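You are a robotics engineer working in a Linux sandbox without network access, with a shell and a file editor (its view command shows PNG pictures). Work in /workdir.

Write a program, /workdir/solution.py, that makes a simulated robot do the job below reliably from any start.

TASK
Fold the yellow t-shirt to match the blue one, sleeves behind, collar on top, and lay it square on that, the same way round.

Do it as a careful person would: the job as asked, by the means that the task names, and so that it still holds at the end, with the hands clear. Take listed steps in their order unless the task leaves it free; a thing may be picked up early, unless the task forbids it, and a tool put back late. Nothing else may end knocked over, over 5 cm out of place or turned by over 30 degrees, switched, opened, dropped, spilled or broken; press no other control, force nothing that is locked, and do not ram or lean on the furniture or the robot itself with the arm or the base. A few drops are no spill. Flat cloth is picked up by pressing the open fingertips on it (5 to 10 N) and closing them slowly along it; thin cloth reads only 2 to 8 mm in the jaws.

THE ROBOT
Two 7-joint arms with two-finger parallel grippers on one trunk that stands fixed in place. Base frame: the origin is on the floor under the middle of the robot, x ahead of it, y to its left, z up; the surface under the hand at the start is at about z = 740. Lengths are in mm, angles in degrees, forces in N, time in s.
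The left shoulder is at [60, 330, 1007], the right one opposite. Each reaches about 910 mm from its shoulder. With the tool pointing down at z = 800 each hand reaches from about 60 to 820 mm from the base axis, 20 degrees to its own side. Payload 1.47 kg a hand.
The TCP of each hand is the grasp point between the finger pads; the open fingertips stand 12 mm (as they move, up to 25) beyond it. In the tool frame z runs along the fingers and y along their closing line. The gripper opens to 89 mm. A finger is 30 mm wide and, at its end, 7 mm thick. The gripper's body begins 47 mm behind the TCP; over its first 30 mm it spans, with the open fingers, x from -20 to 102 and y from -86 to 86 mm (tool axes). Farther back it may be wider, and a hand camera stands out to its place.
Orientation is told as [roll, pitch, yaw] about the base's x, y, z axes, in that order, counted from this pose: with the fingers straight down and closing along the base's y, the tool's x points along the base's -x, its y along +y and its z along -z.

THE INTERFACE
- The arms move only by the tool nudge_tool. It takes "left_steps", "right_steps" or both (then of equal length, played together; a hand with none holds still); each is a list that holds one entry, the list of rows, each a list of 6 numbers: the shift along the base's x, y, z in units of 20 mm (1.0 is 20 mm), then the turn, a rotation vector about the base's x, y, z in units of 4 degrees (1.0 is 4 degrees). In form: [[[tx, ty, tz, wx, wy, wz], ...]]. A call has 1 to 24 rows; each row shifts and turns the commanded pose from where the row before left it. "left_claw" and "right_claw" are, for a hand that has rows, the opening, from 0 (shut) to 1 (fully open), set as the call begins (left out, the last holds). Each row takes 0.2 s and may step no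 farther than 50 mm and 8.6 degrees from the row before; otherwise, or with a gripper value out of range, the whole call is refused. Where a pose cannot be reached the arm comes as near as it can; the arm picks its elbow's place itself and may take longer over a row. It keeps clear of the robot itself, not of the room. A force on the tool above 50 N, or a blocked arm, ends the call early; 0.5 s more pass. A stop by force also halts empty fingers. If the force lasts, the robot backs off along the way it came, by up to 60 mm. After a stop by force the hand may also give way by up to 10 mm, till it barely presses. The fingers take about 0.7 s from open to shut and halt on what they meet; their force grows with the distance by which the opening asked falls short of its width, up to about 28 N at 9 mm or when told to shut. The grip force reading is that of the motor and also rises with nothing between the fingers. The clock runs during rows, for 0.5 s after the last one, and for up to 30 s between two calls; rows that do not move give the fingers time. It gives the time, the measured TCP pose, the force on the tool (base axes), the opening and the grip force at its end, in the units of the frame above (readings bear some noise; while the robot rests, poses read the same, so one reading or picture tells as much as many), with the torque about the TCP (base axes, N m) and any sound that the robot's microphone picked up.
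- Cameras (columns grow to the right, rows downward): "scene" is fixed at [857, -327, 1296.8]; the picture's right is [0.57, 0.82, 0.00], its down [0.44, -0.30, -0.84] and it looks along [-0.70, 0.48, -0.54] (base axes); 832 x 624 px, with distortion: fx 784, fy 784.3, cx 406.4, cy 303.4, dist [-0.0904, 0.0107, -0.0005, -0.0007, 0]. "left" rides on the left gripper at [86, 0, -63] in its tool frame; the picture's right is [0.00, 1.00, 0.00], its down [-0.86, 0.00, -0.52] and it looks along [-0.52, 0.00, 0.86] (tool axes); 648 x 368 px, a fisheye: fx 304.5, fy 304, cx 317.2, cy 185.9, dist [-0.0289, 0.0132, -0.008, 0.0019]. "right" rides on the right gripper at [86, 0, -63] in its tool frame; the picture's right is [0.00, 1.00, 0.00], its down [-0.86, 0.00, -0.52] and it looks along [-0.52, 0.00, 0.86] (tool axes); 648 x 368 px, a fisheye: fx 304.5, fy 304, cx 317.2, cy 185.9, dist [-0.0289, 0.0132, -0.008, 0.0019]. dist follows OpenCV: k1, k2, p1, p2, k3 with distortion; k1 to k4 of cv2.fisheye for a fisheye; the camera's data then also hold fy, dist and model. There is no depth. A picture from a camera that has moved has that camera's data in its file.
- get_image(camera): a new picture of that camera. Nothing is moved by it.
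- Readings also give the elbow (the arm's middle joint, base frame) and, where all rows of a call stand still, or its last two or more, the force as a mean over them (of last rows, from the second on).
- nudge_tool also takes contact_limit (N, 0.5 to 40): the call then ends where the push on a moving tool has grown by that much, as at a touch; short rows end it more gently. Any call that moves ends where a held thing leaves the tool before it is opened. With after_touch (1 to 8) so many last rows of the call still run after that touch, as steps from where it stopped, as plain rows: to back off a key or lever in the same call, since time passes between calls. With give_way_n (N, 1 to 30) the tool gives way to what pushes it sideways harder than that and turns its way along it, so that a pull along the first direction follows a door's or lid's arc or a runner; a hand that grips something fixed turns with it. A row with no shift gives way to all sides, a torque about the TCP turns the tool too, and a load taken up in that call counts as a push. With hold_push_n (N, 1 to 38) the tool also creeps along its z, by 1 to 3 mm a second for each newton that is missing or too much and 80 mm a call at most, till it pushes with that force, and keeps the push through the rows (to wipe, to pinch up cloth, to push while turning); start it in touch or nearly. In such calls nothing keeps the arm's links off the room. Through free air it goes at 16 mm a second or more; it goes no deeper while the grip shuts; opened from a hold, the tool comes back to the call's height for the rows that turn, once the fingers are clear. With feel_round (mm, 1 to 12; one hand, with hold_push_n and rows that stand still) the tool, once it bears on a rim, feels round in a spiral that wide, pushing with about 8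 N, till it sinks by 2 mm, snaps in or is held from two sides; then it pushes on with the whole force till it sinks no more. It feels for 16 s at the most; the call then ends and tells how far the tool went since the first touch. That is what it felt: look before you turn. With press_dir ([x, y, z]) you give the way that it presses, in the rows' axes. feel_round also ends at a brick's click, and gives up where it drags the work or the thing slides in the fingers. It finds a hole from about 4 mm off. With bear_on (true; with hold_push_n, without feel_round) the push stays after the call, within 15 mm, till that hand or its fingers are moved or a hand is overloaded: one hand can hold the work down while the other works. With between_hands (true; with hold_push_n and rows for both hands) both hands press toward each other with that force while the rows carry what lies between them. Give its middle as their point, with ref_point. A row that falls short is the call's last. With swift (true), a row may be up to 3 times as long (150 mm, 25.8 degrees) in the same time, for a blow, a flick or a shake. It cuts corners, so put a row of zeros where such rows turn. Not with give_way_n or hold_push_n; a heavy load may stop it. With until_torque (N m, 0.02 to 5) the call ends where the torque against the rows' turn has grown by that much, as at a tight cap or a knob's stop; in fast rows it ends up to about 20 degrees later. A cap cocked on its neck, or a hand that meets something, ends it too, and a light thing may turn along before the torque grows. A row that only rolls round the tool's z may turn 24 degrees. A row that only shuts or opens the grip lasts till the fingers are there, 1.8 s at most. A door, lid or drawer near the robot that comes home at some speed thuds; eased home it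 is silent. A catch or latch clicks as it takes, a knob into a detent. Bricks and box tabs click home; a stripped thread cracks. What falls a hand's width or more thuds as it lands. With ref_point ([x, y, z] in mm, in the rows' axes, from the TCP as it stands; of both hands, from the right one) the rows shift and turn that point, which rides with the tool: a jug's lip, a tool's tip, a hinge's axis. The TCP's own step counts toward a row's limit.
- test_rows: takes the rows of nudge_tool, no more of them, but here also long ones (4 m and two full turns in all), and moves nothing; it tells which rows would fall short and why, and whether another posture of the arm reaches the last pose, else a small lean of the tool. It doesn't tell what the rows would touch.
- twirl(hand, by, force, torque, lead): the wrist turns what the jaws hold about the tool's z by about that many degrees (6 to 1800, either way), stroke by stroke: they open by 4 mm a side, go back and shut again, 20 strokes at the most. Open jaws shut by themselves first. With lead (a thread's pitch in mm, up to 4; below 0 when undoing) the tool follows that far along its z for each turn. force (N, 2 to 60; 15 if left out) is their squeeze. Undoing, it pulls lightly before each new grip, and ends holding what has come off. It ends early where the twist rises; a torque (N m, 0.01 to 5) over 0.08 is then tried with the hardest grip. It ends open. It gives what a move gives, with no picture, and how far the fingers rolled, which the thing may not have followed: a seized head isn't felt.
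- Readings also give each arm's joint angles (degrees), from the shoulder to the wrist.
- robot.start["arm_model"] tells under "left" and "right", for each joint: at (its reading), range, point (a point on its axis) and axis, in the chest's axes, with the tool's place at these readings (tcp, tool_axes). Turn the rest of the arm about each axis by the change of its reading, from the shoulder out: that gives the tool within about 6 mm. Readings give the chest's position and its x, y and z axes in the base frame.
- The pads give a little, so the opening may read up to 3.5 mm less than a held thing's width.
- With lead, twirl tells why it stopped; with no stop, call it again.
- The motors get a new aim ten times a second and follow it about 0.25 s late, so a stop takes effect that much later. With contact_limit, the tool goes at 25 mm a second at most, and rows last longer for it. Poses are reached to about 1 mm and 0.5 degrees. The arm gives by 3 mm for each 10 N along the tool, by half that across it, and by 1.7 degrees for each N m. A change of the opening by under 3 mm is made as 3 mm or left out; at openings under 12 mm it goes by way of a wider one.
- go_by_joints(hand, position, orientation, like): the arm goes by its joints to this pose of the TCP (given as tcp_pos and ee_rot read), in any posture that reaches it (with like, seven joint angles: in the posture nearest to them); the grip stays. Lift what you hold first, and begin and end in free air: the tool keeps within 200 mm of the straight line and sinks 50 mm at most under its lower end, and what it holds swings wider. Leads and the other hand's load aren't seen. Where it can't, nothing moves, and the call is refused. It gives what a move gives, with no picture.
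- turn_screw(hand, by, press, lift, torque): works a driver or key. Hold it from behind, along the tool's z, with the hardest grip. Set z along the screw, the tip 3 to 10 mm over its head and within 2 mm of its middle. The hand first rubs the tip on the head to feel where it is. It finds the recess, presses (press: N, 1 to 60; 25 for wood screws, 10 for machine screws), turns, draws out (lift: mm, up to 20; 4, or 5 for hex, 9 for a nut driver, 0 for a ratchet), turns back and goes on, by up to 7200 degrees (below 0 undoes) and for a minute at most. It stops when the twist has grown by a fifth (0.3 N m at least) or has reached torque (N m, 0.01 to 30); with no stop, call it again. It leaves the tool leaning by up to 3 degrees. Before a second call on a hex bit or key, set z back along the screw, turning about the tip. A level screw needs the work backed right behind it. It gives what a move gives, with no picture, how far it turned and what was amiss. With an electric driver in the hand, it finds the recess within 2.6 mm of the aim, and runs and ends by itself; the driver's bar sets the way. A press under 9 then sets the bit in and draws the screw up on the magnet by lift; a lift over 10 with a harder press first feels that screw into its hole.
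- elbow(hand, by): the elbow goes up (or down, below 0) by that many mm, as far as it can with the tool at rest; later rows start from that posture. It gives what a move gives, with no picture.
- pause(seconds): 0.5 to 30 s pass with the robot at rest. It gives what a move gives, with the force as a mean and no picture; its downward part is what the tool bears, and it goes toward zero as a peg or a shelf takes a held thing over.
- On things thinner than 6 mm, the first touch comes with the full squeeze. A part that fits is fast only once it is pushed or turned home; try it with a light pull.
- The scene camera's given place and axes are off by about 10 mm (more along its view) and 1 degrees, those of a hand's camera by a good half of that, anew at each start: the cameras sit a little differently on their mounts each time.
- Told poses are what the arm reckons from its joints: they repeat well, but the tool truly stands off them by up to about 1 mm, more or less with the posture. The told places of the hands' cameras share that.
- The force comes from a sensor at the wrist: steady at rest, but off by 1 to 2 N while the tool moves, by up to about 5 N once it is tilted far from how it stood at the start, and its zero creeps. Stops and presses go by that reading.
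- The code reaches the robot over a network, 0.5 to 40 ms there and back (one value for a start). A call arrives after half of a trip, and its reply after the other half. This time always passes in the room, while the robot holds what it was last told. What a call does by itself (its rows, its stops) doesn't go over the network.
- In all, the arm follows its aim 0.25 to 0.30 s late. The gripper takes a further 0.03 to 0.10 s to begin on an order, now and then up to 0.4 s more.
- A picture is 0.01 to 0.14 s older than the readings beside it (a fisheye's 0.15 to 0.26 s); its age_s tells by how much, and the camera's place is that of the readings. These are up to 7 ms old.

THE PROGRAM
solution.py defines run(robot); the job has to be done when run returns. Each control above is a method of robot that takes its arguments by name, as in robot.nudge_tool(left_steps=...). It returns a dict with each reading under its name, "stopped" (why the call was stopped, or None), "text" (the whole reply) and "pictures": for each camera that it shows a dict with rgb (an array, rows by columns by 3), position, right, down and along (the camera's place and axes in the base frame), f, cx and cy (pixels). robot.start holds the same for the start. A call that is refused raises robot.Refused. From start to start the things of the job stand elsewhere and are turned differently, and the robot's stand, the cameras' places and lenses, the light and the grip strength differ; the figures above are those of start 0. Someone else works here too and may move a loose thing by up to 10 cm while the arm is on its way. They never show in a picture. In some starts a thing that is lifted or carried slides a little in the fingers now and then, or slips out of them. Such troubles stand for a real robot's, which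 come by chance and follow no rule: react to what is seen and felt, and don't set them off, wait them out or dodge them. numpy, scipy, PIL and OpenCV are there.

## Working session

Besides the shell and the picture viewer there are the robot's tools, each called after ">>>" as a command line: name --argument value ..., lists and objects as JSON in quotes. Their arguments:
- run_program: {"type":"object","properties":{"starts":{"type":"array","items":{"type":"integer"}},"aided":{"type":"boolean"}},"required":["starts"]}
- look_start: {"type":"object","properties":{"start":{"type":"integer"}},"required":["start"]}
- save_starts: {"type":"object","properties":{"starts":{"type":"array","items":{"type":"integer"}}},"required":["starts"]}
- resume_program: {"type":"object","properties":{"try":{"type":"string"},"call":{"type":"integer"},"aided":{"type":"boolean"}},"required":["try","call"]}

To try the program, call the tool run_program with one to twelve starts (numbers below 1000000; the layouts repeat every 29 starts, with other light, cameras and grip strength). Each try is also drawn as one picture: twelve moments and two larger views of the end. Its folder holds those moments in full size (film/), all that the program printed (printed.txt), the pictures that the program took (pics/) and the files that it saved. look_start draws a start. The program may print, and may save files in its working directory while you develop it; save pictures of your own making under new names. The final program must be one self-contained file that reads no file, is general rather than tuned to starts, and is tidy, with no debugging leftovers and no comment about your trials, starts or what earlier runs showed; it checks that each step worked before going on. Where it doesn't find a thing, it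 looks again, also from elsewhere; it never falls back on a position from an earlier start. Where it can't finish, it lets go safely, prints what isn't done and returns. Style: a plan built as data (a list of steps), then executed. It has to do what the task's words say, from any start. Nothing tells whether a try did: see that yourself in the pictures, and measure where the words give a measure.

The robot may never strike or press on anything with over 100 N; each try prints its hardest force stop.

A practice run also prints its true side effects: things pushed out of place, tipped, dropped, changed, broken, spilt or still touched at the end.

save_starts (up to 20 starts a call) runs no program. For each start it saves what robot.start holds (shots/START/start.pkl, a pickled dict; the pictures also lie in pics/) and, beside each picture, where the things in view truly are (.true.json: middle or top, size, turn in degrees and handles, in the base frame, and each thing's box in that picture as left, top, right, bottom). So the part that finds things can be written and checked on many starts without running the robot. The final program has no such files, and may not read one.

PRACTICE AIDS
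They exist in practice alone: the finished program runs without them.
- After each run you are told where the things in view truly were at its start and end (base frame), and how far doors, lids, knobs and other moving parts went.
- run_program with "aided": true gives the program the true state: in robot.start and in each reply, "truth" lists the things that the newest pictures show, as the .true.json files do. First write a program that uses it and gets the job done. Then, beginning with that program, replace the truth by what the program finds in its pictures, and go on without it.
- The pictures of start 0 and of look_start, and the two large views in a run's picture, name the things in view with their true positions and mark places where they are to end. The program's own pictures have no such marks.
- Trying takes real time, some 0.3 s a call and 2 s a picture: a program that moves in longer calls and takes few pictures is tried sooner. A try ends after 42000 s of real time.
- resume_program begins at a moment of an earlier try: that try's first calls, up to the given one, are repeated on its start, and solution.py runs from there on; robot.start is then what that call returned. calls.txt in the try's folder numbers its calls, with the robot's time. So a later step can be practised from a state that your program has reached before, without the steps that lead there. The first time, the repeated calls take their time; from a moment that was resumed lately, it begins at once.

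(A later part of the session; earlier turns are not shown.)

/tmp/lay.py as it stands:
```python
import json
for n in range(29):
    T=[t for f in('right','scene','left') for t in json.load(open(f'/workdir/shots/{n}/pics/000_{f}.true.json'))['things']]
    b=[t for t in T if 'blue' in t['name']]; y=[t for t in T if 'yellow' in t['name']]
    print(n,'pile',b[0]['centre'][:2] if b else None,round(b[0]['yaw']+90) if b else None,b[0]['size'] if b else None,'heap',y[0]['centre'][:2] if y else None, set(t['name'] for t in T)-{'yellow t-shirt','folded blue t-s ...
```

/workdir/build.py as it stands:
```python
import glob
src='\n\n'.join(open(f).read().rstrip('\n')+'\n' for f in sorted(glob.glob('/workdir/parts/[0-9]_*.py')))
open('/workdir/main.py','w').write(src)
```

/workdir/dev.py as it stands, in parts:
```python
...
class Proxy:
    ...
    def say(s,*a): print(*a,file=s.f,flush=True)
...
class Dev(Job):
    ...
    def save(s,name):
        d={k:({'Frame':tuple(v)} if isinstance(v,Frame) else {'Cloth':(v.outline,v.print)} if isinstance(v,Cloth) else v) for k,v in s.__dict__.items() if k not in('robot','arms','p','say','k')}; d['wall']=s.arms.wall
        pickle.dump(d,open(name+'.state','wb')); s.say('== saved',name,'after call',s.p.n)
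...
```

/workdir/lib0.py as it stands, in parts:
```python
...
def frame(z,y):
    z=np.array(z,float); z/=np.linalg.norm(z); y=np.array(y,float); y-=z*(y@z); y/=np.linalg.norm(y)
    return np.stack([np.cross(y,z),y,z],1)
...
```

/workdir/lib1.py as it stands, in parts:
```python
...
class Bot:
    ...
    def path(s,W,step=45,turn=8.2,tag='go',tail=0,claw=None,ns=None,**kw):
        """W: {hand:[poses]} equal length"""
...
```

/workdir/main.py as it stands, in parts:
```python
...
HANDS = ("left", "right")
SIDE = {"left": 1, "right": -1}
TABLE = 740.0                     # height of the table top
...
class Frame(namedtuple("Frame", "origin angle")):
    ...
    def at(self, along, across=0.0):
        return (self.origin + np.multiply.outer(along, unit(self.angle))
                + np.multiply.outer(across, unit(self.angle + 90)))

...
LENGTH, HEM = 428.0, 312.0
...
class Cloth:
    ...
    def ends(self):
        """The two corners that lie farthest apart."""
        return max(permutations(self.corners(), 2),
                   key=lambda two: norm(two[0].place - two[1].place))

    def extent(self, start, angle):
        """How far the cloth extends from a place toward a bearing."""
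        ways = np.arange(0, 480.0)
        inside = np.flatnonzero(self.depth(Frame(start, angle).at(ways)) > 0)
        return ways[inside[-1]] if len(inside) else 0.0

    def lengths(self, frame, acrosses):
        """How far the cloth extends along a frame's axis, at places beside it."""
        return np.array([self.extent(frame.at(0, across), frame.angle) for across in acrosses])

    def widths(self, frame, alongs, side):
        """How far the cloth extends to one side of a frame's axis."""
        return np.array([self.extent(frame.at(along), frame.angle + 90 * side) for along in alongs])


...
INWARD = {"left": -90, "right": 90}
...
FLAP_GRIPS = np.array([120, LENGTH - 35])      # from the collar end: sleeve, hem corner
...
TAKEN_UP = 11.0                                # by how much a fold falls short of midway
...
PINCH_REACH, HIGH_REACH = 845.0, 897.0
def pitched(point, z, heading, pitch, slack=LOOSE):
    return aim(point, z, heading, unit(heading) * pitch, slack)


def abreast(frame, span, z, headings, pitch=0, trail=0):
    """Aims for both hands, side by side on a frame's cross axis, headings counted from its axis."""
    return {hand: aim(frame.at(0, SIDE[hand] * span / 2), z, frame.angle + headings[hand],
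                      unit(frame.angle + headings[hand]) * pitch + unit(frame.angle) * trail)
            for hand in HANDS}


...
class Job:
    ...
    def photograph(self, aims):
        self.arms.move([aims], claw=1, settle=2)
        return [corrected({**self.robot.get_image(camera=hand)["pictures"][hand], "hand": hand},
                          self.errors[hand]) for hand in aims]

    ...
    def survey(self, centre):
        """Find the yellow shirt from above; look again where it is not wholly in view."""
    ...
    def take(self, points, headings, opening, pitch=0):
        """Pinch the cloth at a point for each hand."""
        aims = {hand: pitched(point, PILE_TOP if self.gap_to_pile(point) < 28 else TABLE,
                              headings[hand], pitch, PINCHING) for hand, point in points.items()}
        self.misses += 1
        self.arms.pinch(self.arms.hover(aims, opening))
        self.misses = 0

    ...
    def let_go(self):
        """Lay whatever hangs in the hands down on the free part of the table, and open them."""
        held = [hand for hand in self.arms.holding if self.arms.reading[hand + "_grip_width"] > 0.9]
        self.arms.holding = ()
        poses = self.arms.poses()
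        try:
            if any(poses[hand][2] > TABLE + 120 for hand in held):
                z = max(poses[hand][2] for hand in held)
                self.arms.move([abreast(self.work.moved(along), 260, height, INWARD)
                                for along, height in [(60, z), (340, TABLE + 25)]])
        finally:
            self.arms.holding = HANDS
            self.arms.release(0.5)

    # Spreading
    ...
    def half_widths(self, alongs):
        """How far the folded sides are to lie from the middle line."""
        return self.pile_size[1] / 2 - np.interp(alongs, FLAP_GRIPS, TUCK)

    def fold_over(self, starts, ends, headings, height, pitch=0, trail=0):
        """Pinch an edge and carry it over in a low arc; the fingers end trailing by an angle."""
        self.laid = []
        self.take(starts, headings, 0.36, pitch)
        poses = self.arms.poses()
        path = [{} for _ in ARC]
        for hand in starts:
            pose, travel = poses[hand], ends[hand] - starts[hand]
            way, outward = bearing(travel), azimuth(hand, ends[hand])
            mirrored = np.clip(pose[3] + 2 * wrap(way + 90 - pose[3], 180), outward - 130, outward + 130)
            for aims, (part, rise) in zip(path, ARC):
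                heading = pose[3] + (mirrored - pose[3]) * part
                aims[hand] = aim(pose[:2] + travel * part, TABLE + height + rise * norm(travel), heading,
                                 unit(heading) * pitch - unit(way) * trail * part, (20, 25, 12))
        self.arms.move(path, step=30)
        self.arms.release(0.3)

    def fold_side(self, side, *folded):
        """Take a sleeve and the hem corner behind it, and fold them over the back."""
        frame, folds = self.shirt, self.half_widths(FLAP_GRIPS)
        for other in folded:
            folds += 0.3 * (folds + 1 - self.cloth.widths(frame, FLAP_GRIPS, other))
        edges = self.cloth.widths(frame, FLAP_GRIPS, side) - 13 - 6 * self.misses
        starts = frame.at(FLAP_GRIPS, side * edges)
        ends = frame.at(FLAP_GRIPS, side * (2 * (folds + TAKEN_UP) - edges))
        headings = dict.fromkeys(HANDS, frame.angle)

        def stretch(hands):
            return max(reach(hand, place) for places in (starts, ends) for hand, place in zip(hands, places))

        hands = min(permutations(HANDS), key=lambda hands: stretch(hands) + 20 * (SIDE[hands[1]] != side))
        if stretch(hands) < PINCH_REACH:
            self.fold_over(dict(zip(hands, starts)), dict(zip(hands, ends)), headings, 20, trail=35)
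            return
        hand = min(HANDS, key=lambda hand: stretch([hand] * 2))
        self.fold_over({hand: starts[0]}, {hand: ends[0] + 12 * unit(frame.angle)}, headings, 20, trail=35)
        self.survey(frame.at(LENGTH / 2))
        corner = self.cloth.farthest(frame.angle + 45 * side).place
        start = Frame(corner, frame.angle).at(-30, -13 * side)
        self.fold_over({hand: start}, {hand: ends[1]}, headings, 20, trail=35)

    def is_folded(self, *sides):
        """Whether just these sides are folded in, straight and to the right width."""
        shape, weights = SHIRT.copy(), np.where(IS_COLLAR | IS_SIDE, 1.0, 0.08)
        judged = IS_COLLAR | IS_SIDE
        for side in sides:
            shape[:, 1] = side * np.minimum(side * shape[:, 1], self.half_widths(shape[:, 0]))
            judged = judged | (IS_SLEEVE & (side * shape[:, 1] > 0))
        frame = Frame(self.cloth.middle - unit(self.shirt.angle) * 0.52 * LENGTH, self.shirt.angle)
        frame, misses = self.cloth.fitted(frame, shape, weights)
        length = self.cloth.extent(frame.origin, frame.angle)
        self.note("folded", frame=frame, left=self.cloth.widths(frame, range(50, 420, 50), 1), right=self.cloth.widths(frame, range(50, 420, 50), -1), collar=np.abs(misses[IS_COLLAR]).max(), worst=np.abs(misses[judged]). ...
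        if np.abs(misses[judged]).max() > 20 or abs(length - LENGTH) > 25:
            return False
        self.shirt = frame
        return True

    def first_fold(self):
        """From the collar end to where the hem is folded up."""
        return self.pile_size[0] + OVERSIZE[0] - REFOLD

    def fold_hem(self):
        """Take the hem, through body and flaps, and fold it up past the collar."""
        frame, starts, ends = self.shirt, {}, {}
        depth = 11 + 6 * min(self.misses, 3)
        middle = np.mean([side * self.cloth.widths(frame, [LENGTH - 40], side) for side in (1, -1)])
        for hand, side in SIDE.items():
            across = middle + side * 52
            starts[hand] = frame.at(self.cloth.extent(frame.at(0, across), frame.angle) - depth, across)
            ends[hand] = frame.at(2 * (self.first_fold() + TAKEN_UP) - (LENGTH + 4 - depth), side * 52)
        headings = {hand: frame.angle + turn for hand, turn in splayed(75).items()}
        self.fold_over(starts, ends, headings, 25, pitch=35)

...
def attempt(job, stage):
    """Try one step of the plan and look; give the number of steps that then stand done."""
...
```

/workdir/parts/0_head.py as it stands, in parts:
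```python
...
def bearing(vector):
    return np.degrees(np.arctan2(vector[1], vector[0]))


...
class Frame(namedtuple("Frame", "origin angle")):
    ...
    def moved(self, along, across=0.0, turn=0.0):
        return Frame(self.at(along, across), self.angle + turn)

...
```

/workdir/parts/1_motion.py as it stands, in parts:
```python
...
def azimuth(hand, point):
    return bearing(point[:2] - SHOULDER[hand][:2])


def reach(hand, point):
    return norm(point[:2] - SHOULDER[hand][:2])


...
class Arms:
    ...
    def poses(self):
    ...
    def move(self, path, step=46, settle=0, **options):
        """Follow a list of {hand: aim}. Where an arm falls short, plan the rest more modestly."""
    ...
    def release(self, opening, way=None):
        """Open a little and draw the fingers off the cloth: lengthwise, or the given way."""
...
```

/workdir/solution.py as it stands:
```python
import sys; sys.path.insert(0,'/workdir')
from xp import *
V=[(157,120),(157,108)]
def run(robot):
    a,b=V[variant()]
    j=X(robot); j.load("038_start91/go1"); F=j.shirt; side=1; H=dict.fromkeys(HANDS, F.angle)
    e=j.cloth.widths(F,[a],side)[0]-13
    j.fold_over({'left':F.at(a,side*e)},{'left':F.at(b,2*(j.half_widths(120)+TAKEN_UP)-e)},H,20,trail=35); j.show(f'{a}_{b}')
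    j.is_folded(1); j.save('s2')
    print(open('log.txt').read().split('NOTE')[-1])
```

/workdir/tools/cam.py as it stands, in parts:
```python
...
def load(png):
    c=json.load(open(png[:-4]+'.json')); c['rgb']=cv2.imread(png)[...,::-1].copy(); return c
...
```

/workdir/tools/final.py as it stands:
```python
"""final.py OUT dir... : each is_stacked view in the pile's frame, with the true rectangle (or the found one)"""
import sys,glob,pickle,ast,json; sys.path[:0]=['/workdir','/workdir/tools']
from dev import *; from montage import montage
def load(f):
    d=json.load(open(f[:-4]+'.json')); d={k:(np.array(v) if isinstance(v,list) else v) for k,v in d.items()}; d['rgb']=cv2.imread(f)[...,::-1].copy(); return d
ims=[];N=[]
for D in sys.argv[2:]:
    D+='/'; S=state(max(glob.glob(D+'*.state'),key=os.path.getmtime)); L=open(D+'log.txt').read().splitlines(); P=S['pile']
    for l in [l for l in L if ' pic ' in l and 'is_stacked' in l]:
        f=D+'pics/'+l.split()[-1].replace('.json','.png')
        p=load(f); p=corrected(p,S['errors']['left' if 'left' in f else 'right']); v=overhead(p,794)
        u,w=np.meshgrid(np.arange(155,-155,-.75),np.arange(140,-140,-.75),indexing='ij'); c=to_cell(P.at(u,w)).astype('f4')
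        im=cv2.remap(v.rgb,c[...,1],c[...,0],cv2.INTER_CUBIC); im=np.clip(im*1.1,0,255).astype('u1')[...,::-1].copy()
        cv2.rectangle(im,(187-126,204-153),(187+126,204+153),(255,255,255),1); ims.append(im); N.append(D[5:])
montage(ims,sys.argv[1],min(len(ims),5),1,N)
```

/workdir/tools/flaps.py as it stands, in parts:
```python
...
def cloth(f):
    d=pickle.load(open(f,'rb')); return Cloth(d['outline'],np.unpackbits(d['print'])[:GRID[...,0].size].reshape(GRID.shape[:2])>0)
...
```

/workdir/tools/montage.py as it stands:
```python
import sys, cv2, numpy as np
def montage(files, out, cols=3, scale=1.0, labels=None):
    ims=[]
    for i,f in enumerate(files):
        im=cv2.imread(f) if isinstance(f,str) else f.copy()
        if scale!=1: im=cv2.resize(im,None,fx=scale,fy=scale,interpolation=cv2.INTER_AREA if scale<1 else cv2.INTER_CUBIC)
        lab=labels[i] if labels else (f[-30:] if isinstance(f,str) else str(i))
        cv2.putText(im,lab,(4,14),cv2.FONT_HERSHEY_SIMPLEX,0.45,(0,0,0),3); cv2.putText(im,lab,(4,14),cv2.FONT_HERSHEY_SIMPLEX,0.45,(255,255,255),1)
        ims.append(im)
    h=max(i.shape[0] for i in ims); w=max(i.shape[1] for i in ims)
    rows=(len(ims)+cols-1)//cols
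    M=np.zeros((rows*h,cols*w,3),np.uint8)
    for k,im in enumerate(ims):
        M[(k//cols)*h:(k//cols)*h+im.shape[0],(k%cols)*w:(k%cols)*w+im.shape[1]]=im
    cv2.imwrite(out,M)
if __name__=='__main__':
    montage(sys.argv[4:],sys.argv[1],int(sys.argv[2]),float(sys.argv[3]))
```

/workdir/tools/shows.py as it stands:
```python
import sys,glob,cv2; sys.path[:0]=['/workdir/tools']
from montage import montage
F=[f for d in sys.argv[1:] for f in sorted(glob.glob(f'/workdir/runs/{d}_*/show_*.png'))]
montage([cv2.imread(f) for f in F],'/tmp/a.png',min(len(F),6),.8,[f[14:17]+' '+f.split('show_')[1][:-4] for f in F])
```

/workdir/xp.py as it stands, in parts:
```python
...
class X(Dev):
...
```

View /tmp/a.png

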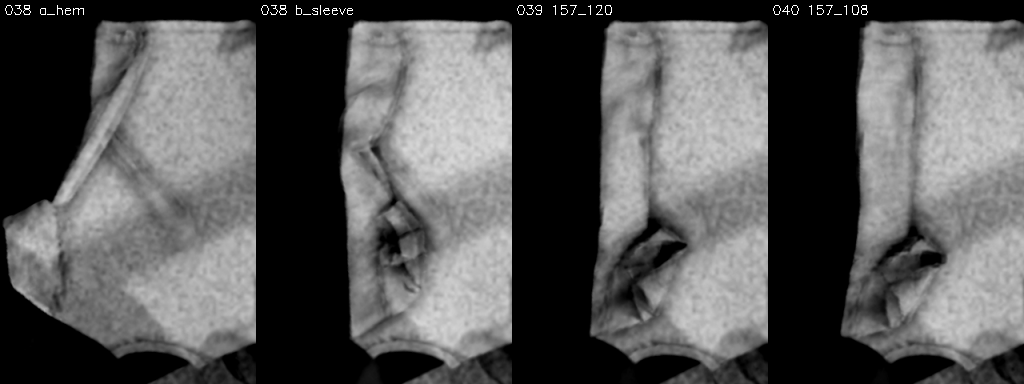

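```bash
cd /workdir && sed -i 's/^V=.*/V=[(135,95,0),(150,108,-18)]/; s/a,b=V/a,b,c=V/; s/TAKEN_UP)-e)/TAKEN_UP)-e+c)/' solution.py && echo 0 > /tmp/variant && cat solution.py
```

```text
import sys; sys.path.insert(0,'/workdir')
from xp import *
V=[(135,95,0),(150,108,-18)]
def run(robot):
    a,b,c=V[variant()]
    j=X(robot); j.load("038_start91/go1"); F=j.shirt; side=1; H=dict.fromkeys(HANDS, F.angle)
    e=j.cloth.widths(F,[a],side)[0]-13
    j.fold_over({'left':F.at(a,side*e)},{'left':F.at(b,2*(j.half_widths(120)+TAKEN_UP)-e+c)},H,20,trail=35); j.show(f'{a}_{b}')
    j.is_folded(1); j.save('s2')
    print(open('log.txt').read().split('NOTE')[-1])
```

>>> resume_program --try "038_start91" --call 116 --aided true

```text
start 91: the program ran to its end; ended at 272 s after 16 calls; force stops 0; side effects: none; picture: runs/041_start91/film.png
truly, at the start (base frame, mm): yellow t-shirt middle [552.0, 238.0, 766.0], its own corners (two of the hem, then the upper outer ends) [[569.0, 228.0, 741.0], [542.0, 290.0, 741.0], [525.0, 329.0, 745.0], [608.0, 156.0, 741.0]], the middle of its top edge [566.0, 351.0, 741.0], 24% lying open; folded blue t-shirt middle [570.0, 16.0, 771.0], turned -118.0 degrees; folded green t-shirt middle [579.0, 19.0, 750.0], turned -121.0 degrees
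truly, at the end (base frame, mm): yellow t-shirt middle [538.0, 308.0, 746.0], its own corners (two of the hem, then the upper outer ends) [[748.0, 256.0, 751.0], [674.0, 115.0, 744.0], [388.0, 223.0, 741.0], [480.0, 403.0, 765.0]], the middle of its top edge [371.0, 410.0, 742.0], 73% lying open
135_95 417,23,11 413,-136,4 109,-166,1 112,36,25
 folded frame=[366.0, 418.0]@-24.8 left=[94, 94, 87, 85, 85, 80, 80, 74] right=[178, 201, 212, 160, 158, 157, 156, 153] collar=19 worst=19 end=431
== saved s2 after call 16
```

>>> resume_program --try "038_start91" --call 116 --aided true

```text
start 91: the program ran to its end; ended at 273 s after 16 calls; force stops 0; side effects: none; picture: runs/042_start91/film.png
truly, at the start (base frame, mm): yellow t-shirt middle [552.0, 238.0, 766.0], its own corners (two of the hem, then the upper outer ends) [[569.0, 228.0, 741.0], [542.0, 290.0, 741.0], [525.0, 329.0, 745.0], [608.0, 156.0, 741.0]], the middle of its top edge [566.0, 351.0, 741.0], 24% lying open; folded blue t-shirt middle [570.0, 16.0, 771.0], turned -118.0 degrees; folded green t-shirt middle [579.0, 19.0, 750.0], turned -121.0 degrees
truly, at the end (base frame, mm): yellow t-shirt middle [538.0, 305.0, 746.0], its own corners (two of the hem, then the upper outer ends) [[752.0, 253.0, 752.0], [674.0, 115.0, 744.0], [388.0, 223.0, 741.0], [473.0, 387.0, 763.0]], the middle of its top edge [376.0, 412.0, 742.0], 71% lying open
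150_108 422,22,12 413,-136,4 109,-166,1 112,19,23
 folded frame=[363.0, 411.0]@-23.6 left=[99, 94, 86, 81, 81, 80, 77, 71] right=[175, 196, 206, 156, 155, 155, 154, 152] collar=15 worst=15 end=430
== saved s2 after call 16
```

```bash
cd /workdir && python3 tools/shows.py 039 040 041 042
```

```text
(no output)
```

View /tmp/a.png

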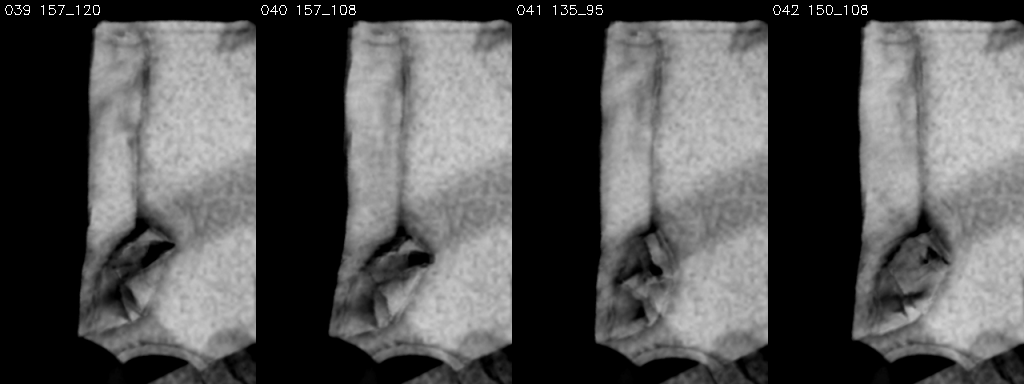

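```bash
cd /workdir && grep -n "fold_side\|STAGE\|NOTE" runs/026_start104/log.txt | cut -c1-260 | sed -n 1,90p; tail -5 runs/026_start104/printed.txt | cut -c1-300
```

```text
76:   NOTE spread frame=[753.0, 410.0]@-177.7 collar=26 side=18 sleeves=[208, 181] end=[390, 394, 393]
77:STAGE 0 -> 0
102:   NOTE spread frame=[644.0, 284.0]@162.6 collar=16 side=76 sleeves=[156, 118] end=[438, 350, 317]
103:STAGE 0 -> 0
129:   NOTE spread frame=[277.0, 433.0]@-21.4 collar=10 side=11 sleeves=[211, 203] end=[408, 425, 415]
130:STAGE 0 -> 1
132:#106 [1229 221.2] fold_side/fold_over/take/hover/move | 460 573 860 -21 0 0 F1 w32.3 J-27,6,-5,-53 | 520 -560 1000 -27 0 0 F0 w88.7 J-23,7,-4,0 
133:#107 [1231 222.9] fold_side/fold_over/take/pinch/move | 461 573 790 -21 0 0 F0 w32.3 J-30,13,-1,-53 | 520 -560 1000 -27 0 0 F0 w88.7 J-23,7,-4,0 
134:#108 [1243 225.0] fold_side/fold_over/take/pinch/move | 462 573 751 -21 0 0 F1 w32.3 J-30,18,-1,-53 | 520 -560 1000 -27 0 0 F0 w88.7 J-23,7,-4,0 
135:#109 [1258 226.2] fold_side/fold_over/take/pinch/press_and_close | 461 573 745 -21 0 0 F4 w32.3 J-30,19,-1,-53 | 520 -560 1000 -27 0 0 F0 w88.7 J-23,7,-4,0 
136:#110 [1285 227.5] fold_side/fold_over/take/pinch/press_and_close | 462 573 745 -22 0 0 F8 w3.1 J-30,19,-1,-53 | 520 -560 1000 -27 0 0 F0 w88.7 J-23,7,-4,0 
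137:#111 [1370 231.3] fold_side/fold_over/move | 400 385 755 -13 8 34 F-0 w3.1 J-13,3,21,53 | 520 -560 1000 -27 0 0 F0 w88.7 J-23,7,-4,0 
138:#112 [1390 232.5] fold_side/fold_over/release | 400 385 755 -13 8 34 F-0 w27.2 J-13,3,21,53 | 520 -560 1000 -27 0 0 F0 w88.7 J-23,7,-4,0 
139:#113 [1410 234.0] fold_side/fold_over/release/move | 395 366 894 -13 8 34 F-1 w27.2 J-4,-24,20,22 | 521 -560 1000 -26 0 0 F0 w88.7 J-23,7,-4,0 
140:#114 [1416 236.6] fold_side/survey/rest | 520 559 1000 27 0 0 F0 w27.2 J-22,7,-5,0 | 520 -560 1000 -27 0 0 F0 w88.7 J-23,7,-4,0 
141:#115 [1416 237.4] fold_side/survey/rest | 520 559 1000 27 0 0 F-0 w27.2 J-22,7,-5,0 | 520 -560 1000 -27 0 0 F-0 w88.7 J-23,7,-4,0 
142:#116 [1420 242.8] fold_side/survey/photograph/move | 476 536 1099 -88 1 -34 F0 w88.7 J-45,16,4,-125 | 477 175 1100 88 1 34 F0 w88.7 J15,16,34,-49 
143:#117 pic fold_side/survey/photograph 145_left.png
144:#118 pic fold_side/survey/photograph 146_right.png
146:#119 [1424 246.0] fold_side/survey/rest | 520 560 1001 27 0 0 F0 w88.7 J-24,7,-3,0 | 477 175 1100 88 1 33 F1 w88.7 J15,16,34,-49 
147:#120 [1426 247.7] fold_side/survey/rest | 520 559 1000 27 0 0 F0 w88.7 J-24,7,-3,0 | 518 -562 1000 -27 0 0 F0 w88.7 J-20,7,-8,-1 
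149:#121 [1428 250.1] fold_side/fold_over/take/hover/move | 667 428 860 -21 0 0 F-1 w32.0 J-15,32,8,-27 | 520 -560 1000 -26 0 0 F0 w88.7 J-20,7,-8,-1 
150:#122 [1429 251.1] fold_side/fold_over/take/pinch/move | 667 428 791 -22 0 0 F1 w32.0 J-15,38,7,-28 | 520 -560 1000 -26 0 0 F0 w88.7 J-20,7,-8,-1 
151:#123 [1441 253.2] fold_side/fold_over/take/pinch/move | 666 428 749 -22 0 0 F1 w32.0 J-15,41,7,-27 | 520 -560 1000 -26 0 0 F0 w88.7 J-20,7,-8,-1 
152:#124 [1460 254.6] fold_side/fold_over/take/pinch/press_and_close | 667 428 744 -21 0 0 F6 w32.0 J-14,42,6,-26 | 520 -560 1000 -26 0 0 F0 w88.7 J-20,7,-8,-1 
153:#125 [1486 255.9] fold_side/fold_over/take/pinch/press_and_close | 667 427 744 -21 0 0 F6 w2.4 J-14,42,7,-26 | 520 -560 1000 -26 0 0 F0 w88.7 J-20,7,-8,-1 
154:#126 [1532 258.3] fold_side/fold_over/move | 655 322 756 9 3 35 F0 w2.4 J24,43,-14,43 | 520 -560 1000 -26 0 0 F0 w88.7 J-20,7,-8,-1 
155:#127 [1554 259.4] fold_side/fold_over/release | 655 319 756 9 3 34 F1 w26.5 J24,43,-14,43 | 520 -560 1000 -26 0 0 F0 w88.7 J-20,7,-8,-1 
156:#128 [1574 261.2] fold_side/fold_over/release/move | 652 299 894 8 3 34 F-0 w26.5 J26,31,-13,36 | 520 -560 1000 -26 0 0 F0 w88.7 J-20,7,-8,-1 
166:   NOTE folded frame=[284.0, 441.0]@-22.2 left=[81, 85, 86, 87, 85, 84, 82, 83] right=[182, 206, 202, 162, 161, 160, 160, 141] collar=12 worst=12 end=429
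167:STAGE 1 -> 2
169:#136 [1591 278.7] fold_side/fold_over/take/hover/move | 596 165 860 -22 1 -1 F0 w32.3 J0,22,19,0 | 320 213 859 -9 18 -2 F0 w31.6 J41,32,37,104 
170:#137 [1592 279.9] fold_side/fold_over/take/pinch/move | 596 165 790 -22 1 -2 F1 w32.3 J0,29,18,1 | 320 213 791 -22 1 3 F1 w31.6 J32,40,40,106 
171:#138 [1616 282.1] fold_side/fold_over/take/pinch/move | 596 166 750 -22 0 0 F0 w32.3 J2,33,16,3 | 320 211 749 -22 0 0 F1 w31.6 J34,46,37,106 
172:#139 [1641 283.2] fold_side/fold_over/take/pinch/press_and_close | 597 167 745 -22 0 0 F6 w32.3 J3,34,16,4 | 321 212 744 -22 0 0 F6 w31.6 J35,46,36,107 
173:#140 [1789 289.0] fold_side/fold_over/take/pinch/press_and_close | 599 167 745 -22 0 0 F7 w4.8 J3,34,16,4 | 322 213 744 -23 0 1 F8 w3.7 J35,46,36,107 
174:#141 [1887 292.6] fold_side/fold_over/move | 635 262 756 -22 -13 -33 F1 w4.4 J-26,52,28,-32 | 396 395 761 30 49 10 F6 w3.7 J71,73,11,83 
175:#142 [1937 294.5] fold_side/fold_over/release | 635 262 756 -22 -14 -33 F1 w26.5 J-25,52,28,-32 | 396 395 763 30 49 10 F2 w26.5 J71,72,11,83 
176:#143 [1997 297.2] fold_side/fold_over/release/move | 642 280 867 -19 -8 -33 F1 w26.5 J14,41,-33,-48 | 370 388 845 42 47 33 F0 w26.5 J68,47,6,104  right hand out of reach, approached as far as the arm can: row 5 (row 5: the arm would meet the other arm; sho
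177:#144 [1999 298.0] fold_side/fold_over/release/move | 642 280 880 -19 -7 -33 F1 w26.5 J15,39,-33,-47 | 370 388 850 42 48 33 F0 w26.5 J68,47,6,104  right hand out of reach, approached as far as the arm can: row 1 (row 1: the arm would meet the other arm; sho
178:#145 [2000 298.8] fold_side/fold_over/release/move | 643 282 888 -19 -7 -33 F1 w26.5 J14,39,-33,-46 | 370 388 853 43 47 33 F0 w26.5 J68,46,6,104  right hand out of reach, approached as far as the arm can: row 1 (row 1: the arm would meet the other arm; sho
179:#146 [2000 299.5] fold_side/fold_over/release/move | 643 281 892 -18 -7 -33 F1 w26.5 J14,39,-33,-46 | 370 388 854 43 47 33 F0 w26.5 J68,46,6,104  right hand out of reach, approached as far as the arm can: row 1 (row 1: the arm would meet the other arm; sho
  File "solution.py", line 249, in move
    ahead = self.play(self.plan(path, LONGEST - 8 * attempt), hands, step, settle, options)
  File "solution.py", line 238, in play
    raise Mishap(f"a move was stopped: {self.reading['stopped']}")
<run_path>.Mishap: a move was stopped: stopped in row 1 (left hand): the arm was blocked (arm near the other arm); the commanded pose is now the measured one
```

```bash
cd /workdir && python3 - <<'E'
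import sys; sys.path.insert(0,'tools'); from ed import *
s=open(J).read(); a=s.index('    def fold_side('); b=s.index('    def is_folded(')
new='''    def flap_way(self, side, along, fold, shift=0):
        """Where to pinch a side's edge, and where to lay that for a fold so far from the middle."""
        edge = self.cloth.widths(self.shirt, [along], side)[0] - 13 - 6 * min(self.misses, 3)
        return (self.shirt.at(along, side * edge),
                self.shirt.at(along + shift, side * (2 * (fold + TAKEN_UP) - edge)))

    def fold_flap(self, ways):
        self.fold_over(ways, dict.fromkeys(ways, self.shirt.angle), 20, trail=35)

    def fold_side(self, side, *folded):
        """Fold a sleeve and the hem corner behind it over the back: at once, or else in turn."""
        folds = self.half_widths(FLAP_GRIPS)
        for other in folded:
            folds += 0.3 * (folds + 1 - self.cloth.widths(self.shirt, FLAP_GRIPS, other))
        sleeve, corner = (self.flap_way(side, *place) for place in zip(FLAP_GRIPS, folds))

        def stretch(hands, crossing=0):
            farthest = max(reach(hand, place) for hand, way in zip(hands, (sleeve, corner)) for place in way)
            return farthest + crossing * (SIDE[hands[1]] != side)

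        pairs = [hands for hands in permutations(HANDS) if stretch(hands, 65) < PINCH_REACH]
        if pairs:
            hands = min(pairs, key=lambda hands: stretch(hands, 20))
            return self.fold_flap(dict(zip(hands, (sleeve, corner))))
        hand = min(HANDS, key=lambda hand: stretch([hand] * 2))
        self.fold_flap({hand: corner})
        self.survey(self.shirt.at(LENGTH / 2))
        # The corner has drawn the sleeve after it, so the sleeve is laid back toward the collar.
        self.fold_flap({hand: self.flap_way(side, FLAP_GRIPS[0] + 15, folds[0] - 4, -42)})

'''
s=s[:a]+new+s[b:]; open(J,'w').write(s)
sub(J,'''    def fold_over(self, starts, ends, headings, height, pitch=0, trail=0):''','''    def fold_over(self, ways, headings, height, pitch=0, trail=0):''')
sub(J,'''        self.take(starts, headings, 0.36, pitch)''','''        self.take({hand: start for hand, (start, _) in ways.items()}, headings, 0.36, pitch)''')
sub(J,'''        for hand in starts:
            pose, travel = poses[hand], ends[hand] - starts[hand]
            way, outward = bearing(travel), azimuth(hand, ends[hand])''','''        for hand, (start, end) in ways.items():
            pose, travel = poses[hand], end - start
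            way, outward = bearing(travel), azimuth(hand, end)''')
sub(J,'''        frame, starts, ends = self.shirt, {}, {}''','''        frame, ways = self.shirt, {}''')
sub(J,'''            starts[hand] = frame.at(self.cloth.extent(frame.at(0, across), frame.angle) - depth, across)
            ends[hand] = frame.at(2 * (self.first_fold() + TAKEN_UP) - (LENGTH + 4 - depth), side * 52)''','''            ways[hand] = (frame.at(self.cloth.lengths(frame, [across])[0] - depth, across),
                          frame.at(2 * (self.first_fold() + TAKEN_UP) - (LENGTH + 4 - depth), side * 52))''')
sub(J,'self.fold_over(starts, ends, headings, 25, pitch=35)','self.fold_over(ways, headings, 25, pitch=35)')
sub(J,'''        try:
            if any(poses[hand][2] > TABLE + 120 for hand in held):
                z = max(poses[hand][2] for hand in held)
                self.arms.move([abreast(self.work.moved(along), 260, height, INWARD)
                                for along, height in [(60, z), (340, TABLE + 25)]])
        finally:
            self.arms.holding = HANDS
            self.arms.release(0.5)''','''        z = max((poses[hand][2] for hand in held), default=TABLE)
        if z > TABLE + 120:
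            with suppress(Mishap):
                self.arms.move([abreast(self.work.moved(along), 260, height, INWARD)
                                for along, height in [(60, z), (340, TABLE + 25)]])
        self.arms.holding = HANDS
        self.arms.release(0.5)''')
E
python3 build.py; cat >> tools/lay.py <<'E'
    j.shirt=w
    for side in (1,-1):
        ways=[(w.at(a,side*e),w.at(a,side*(2*(f+TAKEN_UP)-e))) for a,e,f in zip(FLAP_GRIPS,(185,143),j.half_widths(FLAP_GRIPS))]
        print('      ',side,[(h[0][0]+h[1][0]+('x' if SIDE[h[1]]!=side else ''),round(max(reach(k,p) for k,way in zip(h,ways) for p in way))) for h in permutations(HANDS)],end='')
    print()
E
python3 tools/lay.py | paste - - | sed 's/pile.*work//; s/reach sl.*flap//' | cut -c1-170
```

```text
0 True 300 486  [340. 120.] 0  140	       1 [('lrx', 897), ('rl', 750)]       -1 [('lr', 792), ('rlx', 760)]
1 True 248 484  [334. 140.] 0  149	       1 [('lrx', 906), ('rl', 764)]       -1 [('lr', 798), ('rlx', 745)]
2 True 352 634  [362. 280.] -15  107	       1 [('lrx', 967), ('rl', 889)]       -1 [('lr', 826), ('rlx', 707)]
3 True 352 432  [377.   0.] 0  191	       1 [('lrx', 853), ('rl', 770)]       -1 [('lr', 770), ('rlx', 853)]
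4 True 349 730  [374. 460.] -30  106	       1 [('lrx', 1021), ('rl', 1026)]       -1 [('lr', 854), ('rlx', 828)]
5 True 200 532  [316. 100.] 0  130	       1 [('lrx', 865), ('rl', 721)]       -1 [('lr', 761), ('rlx', 748)]
6 True 349 533  [359. 140.] 0  112	       1 [('lrx', 924), ('rl', 778)]       -1 [('lr', 820), ('rlx', 768)]
7 True 350 634  [346. 200.] -5  100	       1 [('lrx', 940), ('rl', 820)]       -1 [('lr', 819), ('rlx', 732)]
8 True 252 434  [292.   0.] 0  194	       1 [('lrx', 783), ('rl', 692)]       -1 [('lr', 692), ('rlx', 783)]
9 True 250 484  [350.  60.] 0  120	       1 [('lrx', 866), ('rl', 724)]       -1 [('lr', 772), ('rlx', 798)]
10 False 350 442  [375  40] 0  140	       1 [('lrx', 874), ('rl', 754)]       -1 [('lr', 785), ('rlx', 830)]
11 True 252 480  [322.  80.] 0  126	       1 [('lrx', 857), ('rl', 707)]       -1 [('lr', 756), ('rlx', 763)]
12 False 250 398  [290   0] 0  128	       1 [('lrx', 782), ('rl', 691)]       -1 [('lr', 691), ('rlx', 782)]
13 False 350 563  [345 200] -5  143	       1 [('lrx', 939), ('rl', 820)]       -1 [('lr', 819), ('rlx', 731)]
14 False 250 473  [320  80] 0  158	       1 [('lrx', 856), ('rl', 706)]       -1 [('lr', 755), ('rlx', 762)]
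15 False 350 575  [360 180] -5  101	       1 [('lrx', 937), ('rl', 811)]       -1 [('lr', 820), ('rlx', 754)]
16 False 350 412  [375  20] 0  155	       1 [('lrx', 863), ('rl', 761)]       -1 [('lr', 777), ('rlx', 841)]
17 True 199 786  [284. 440.] -20  107	       1 [('lrx', 1003), ('rl', 987)]       -1 [('lr', 841), ('rlx', 790)]
18 True 301 383  [341.   0.] 0  110	       1 [('lrx', 823), ('rl', 737)]       -1 [('lr', 737), ('rlx', 823)]
19 False 250 587  [320 180] 0  125	       1 [('lrx', 923), ('rl', 792)]       -1 [('lr', 810), ('rlx', 716)]
20 False 250 374  [290   0] 0  140	       1 [('lrx', 782), ('rl', 691)]       -1 [('lr', 691), ('rlx', 782)]
21 False 250 457  [305  60] 0  143	       1 [('lrx', 831), ('rl', 681)]       -1 [('lr', 732), ('rlx', 760)]
22 True 300 432  [340.  60.] 0  143	       1 [('lrx', 858), ('rl', 714)]       -1 [('lr', 762), ('rlx', 789)]
23 False 250 507  [335 120] 0  153	       1 [('lrx', 893), ('rl', 748)]       -1 [('lr', 789), ('rlx', 756)]
24 True 298 383  [338.   0.] 0  224	       1 [('lrx', 821), ('rl', 735)]       -1 [('lr', 735), ('rlx', 821)]
25 False 250 473  [320  80] 0  154	       1 [('lrx', 856), ('rl', 706)]       -1 [('lr', 755), ('rlx', 762)]
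26 False 350 463  [375  60] 0  130	       1 [('lrx', 886), ('rl', 747)]       -1 [('lr', 794), ('rlx', 820)]
27 False 250 350  [290   0] 0  183	       1 [('lrx', 782), ('rl', 691)]       -1 [('lr', 691), ('rlx', 782)]
28 False 350 445  [375  80] 0  142	       1 [('lrx', 898), ('rl', 741)]       -1 [('lr', 803), ('rlx', 810)]
```

```bash
cd /workdir && python3 - <<'E'
import sys; sys.path.insert(0,'tools'); from ed import *
sub(J,'if stretch(hands, 65) < PINCH_REACH]','if stretch(hands, 50) < PINCH_REACH - 15]')
E
python3 build.py; python3 tools/t1.py 4 17 6 2>&1 | tail -12
cat >> xp.py <<'E'
    def go_on(s,stage,n=6):
        s.p.extra=('stack/lift_packet/move','stack/lay_on_pile/move')
        for k in range(n):
            stacks=s.stacks; new=attempt(s,stage); s.say('STAGE',stage,'->',new); stage=new; s.save(f's{stage}_{k}')
            if s.stacks>stacks:
                s.photograph({'left':pitched(s.pile.at(-60,210),900,s.pile.angle-75,70)}); break
            if stage==0: break
        print(*[l[8:] for l in open('log.txt') if 'NOTE' in l])
E
cat > solution.py <<'E'
import sys; sys.path.insert(0,'/workdir')
from xp import *
def run(robot):
    j=X(robot); j.load("041_start91/s2"); j.go_on(2)
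E
cat tools/final2.py tools/strips.py
```

```text
4 table 349 pile [566.  18.] -28 work Frame(origin=array([359., 420.]), angle=-25) 12
False
27
17 table 284 pile [458.  22.] 17 work Frame(origin=array([309.5, 420. ]), angle=-20) 11
False
27
6 table 349 pile [ 634. -193.] 28 work Frame(origin=array([359., 120.]), angle=0) 14
False
34
"""final2.py OUT dir... : like final.py, from the seen pickles"""
import sys,glob,re; sys.path[:0]=['/workdir','/workdir/tools']
from dev import *; from montage import montage
ims=[];N=[]
for D in sys.argv[2:]:
    D+='/'; S=state(max(glob.glob(D+'*.state'),key=lambda f:int(f.split('_')[-1][:-6]))); L=open(D+'log.txt').read().splitlines(); P=S['pile']
    for i,l in enumerate(L):
        if 'NOTE stacked' in l:
            d=pickle.load(open(D+L[i-1].split()[0]+'.pkl','rb'))
            u,w=np.meshgrid(np.arange(155,-155,-1),np.arange(140,-140,-1),indexing='ij'); c=to_cell(P.at(u,w)).astype('f4')
            im=cv2.remap(d['im'],c[...,1],c[...,0],cv2.INTER_CUBIC)[...,::-1].copy()
            cv2.rectangle(im,(140-94,152-114),(140+94,152+114),(255,255,255),1); ims.append(im); N.append(D[5:])
montage(ims,sys.argv[1],min(len(ims),6),1,N)
"""strips.py OUT dir... : the last view of the strip, in its frame"""
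import sys,glob,re; sys.path[:0]=['/workdir','/workdir/tools']
from dev import *; from montage import montage
ims=[];N=[]
for D in sys.argv[2:]:
    D,lab=(D.split(':')+[''])[:2]; L=open(D+'/log.txt').read().splitlines()
    i=[i for i,l in enumerate(L) if 'NOTE folded' in l][:2][-1]; m=re.search(r'frame=\[(.*?), (.*?)\]@(\S+)',L[i]); F=Frame(np.array([float(m[1]),float(m[2])]),float(m[3]))
    d=pickle.load(open(D+'/'+L[i-1].split()[0]+'.pkl','rb'))
    u,w=np.meshgrid(np.arange(440,-10,-1),np.arange(110,-110,-1),indexing='ij'); c=to_cell(F.at(u,w)).astype('f4')
    im=cv2.remap(d['im'],c[...,1],c[...,0],cv2.INTER_CUBIC)[...,0].astype('f4'); md=np.median(im[50:400,50:170]); im=np.clip((im/md-1)*330+150,0,255).astype('u1')
    ims.append(cv2.cvtColor(im,cv2.COLOR_GRAY2BGR)); N.append(D[5:].replace('start','')+' '+lab)
montage(ims,sys.argv[1],min(len(ims),7),1,N)
```

>>> resume_program --try "041_start91" --call 132 --aided true

```text
start 91: the program ran to its end; ended at 457 s after 86 calls; force stops 0; side effects: none; picture: runs/043_start91/film.png
truly, at the start (base frame, mm): yellow t-shirt middle [552.0, 238.0, 766.0], its own corners (two of the hem, then the upper outer ends) [[569.0, 228.0, 741.0], [542.0, 290.0, 741.0], [525.0, 329.0, 745.0], [608.0, 156.0, 741.0]], the middle of its top edge [566.0, 351.0, 741.0], 24% lying open; folded blue t-shirt middle [570.0, 16.0, 771.0], turned -118.0 degrees; folded green t-shirt middle [579.0, 19.0, 750.0], turned -121.0 degrees
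truly, at the end (base frame, mm): yellow t-shirt middle [559.0, 17.0, 795.0], its own corners (two of the hem, then the upper outer ends) [[666.0, 47.0, 785.0], [601.0, -58.0, 787.0], [572.0, -43.0, 797.0], [597.0, 40.0, 787.0]], the middle of its top edge [663.0, -54.0, 783.0], 31% lying open; folded blue t-shirt middle [570.0, 16.0, 771.0], turned -118.0 degrees; folded green t-shirt middle [579.0, 19.0, 750.0], turned -121.0 degrees
folded frame=[367.0, 413.0]@-24.8 left=[98, 96, 90, 88, 86, 81, 80, 74] right=[92, 91, 90, 88, 85, 81, 78, 77] collar=14 worst=14 end=429
 packet frame=[465.0, 371.0]@-24.3 size=[209, 190] local=[106, 3] fold=[205, 210, 209] widths=[[95, 95, 94, 92], [99, 98, 93, 90]] hem=[3, 6, 3]
 stacked local=[-1, -2] turn=-9 size=[233, 196] pile=[218, 176] edges=[8, 8, 6, 27] jutting=4 apple=[-37, -11] bare=0
 faults faults=[128, 37, 129, 39, 0, 51]
 packet frame=[567.0, 15.0]@-36.3 size=[234, 197] local=[349, -277] fold=[479, 479, 479] widths=[[0, 0, 0, 0], [0, 0, 0, 0]] hem=[100, 100, 100]
```

```bash
cd /workdir && python3 tools/final2.py /tmp/f.png runs/043_start91; ls runs/043_start91 runs/043_start91/pics | tail -40; python3 tools/tr.py runs/043_start91; grep "lay_on_pile\|lift_packet" runs/043_start91/log.txt | cut -c1-200
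```

```text
seen06.pkl
seen07.pkl
seen08.pkl
solution.py

runs/043_start91/pics:
182_left.json
182_left.png
183_right.json
183_right.png
199_left.json
199_left.png
200_right.json
200_right.png
216_left.json
216_left.png
217_right.json
217_right.png
222_left.json
222_left.png
232_scene.json
232_scene.png
234_scene.json
234_scene.png
236_scene.json
236_scene.png
238_scene.json
238_scene.png
244_left.json
244_left.png
245_right.json
245_right.png
252_left.json
252_left.png
253_right.json
253_right.png
257_left.json
257_left.png
261_left.json
261_left.png
== runs/043_start91 pile [570.0, 16.0, 771.0] -28.0
#52 [ 388 389.6] stack/lift_packet/take/hover/move | 564 385 867 -113 -15 -34 F-1 w34.0 J-36,35,22,-134 | 522 287 868 65 16 34 F0 w34.0 J34,44,22,-9 
#53 [ 388 390.6] stack/lift_packet/take/pinch/move | 565 385 798 -114 -15 -34 F-0 w34.0 J-35,40,21,-137 | 521 288 800 66 15 34 F0 w34.0 J36,51,20,-10 
#54 [ 403 392.8] stack/lift_packet/take/pinch/move | 565 384 760 -114 -15 -34 F1 w34.0 J-34,44,20,-138 | 521 288 758 66 15 34 F2 w34.0 J37,56,18,-10 
#55 [ 416 394.0] stack/lift_packet/take/pinch/press_and_close | 565 384 757 -114 -15 -34 F6 w34.0 J-34,45,20,-138 | 521 288 756 66 15 34 F4 w34.0 J37,56,18,-10 
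#56 [ 523 399.7] stack/lift_packet/take/pinch/press_and_close | 565 383 756 -114 -15 -34 F7 w7.1 J-34,45,20,-138 | 521 289 756 65 16 34 F7 w8.5 J37,56,18,-10 
#57 [ 559 402.3] stack/lift_packet/move | 491 418 1053 -114 -15 -34 F-1 w7.1 J-44,18,22,-134 | 448 318 1050 66 15 33 F-0 w7.6 J42,29,22,-3 
#58 pic stack/lift_packet/move 232_scene.png
#59 [ 601 406.0] stack/lay_on_pile/move | 699 11 1034 -106 -1 -39 F-1 w6.9 J0,45,29,-90 | 652 -85 1034 64 16 33 F0 w7.6 J-5,13,21,-66 
#60 pic stack/lay_on_pile/move 234_scene.png
#61 [ 621 407.5] stack/lay_on_pile/move | 672 25 973 -111 -10 -35 F0 w6.9 J-1,48,29,-95 | 626 -73 973 64 16 33 F-0 w7.6 J-5,12,23,-72 
#62 pic stack/lay_on_pile/move 236_scene.png
#63 [ 672 410.7] stack/lay_on_pile/move | 520 98 809 -117 4 -44 F1 w6.9 J-31,23,46,-154 | 473 0 808 66 37 24 F1 w7.6 J90,21,-46,-174 
#64 pic stack/lay_on_pile/move 238_scene.png
#65 [ 685 411.7] stack/lay_on_pile/release | 519 98 809 -117 4 -44 F-0 w26.9 J-31,23,46,-154 | 473 0 808 66 37 24 F0 w26.9 J90,21,-46,-174 
#66 [ 696 413.7] stack/lay_on_pile/release/move | 486 114 921 -118 5 -44 F-0 w26.9 J-40,-5,49,-149 | 439 17 921 66 37 24 F0 w26.9 J133,8,-80,-154 
```

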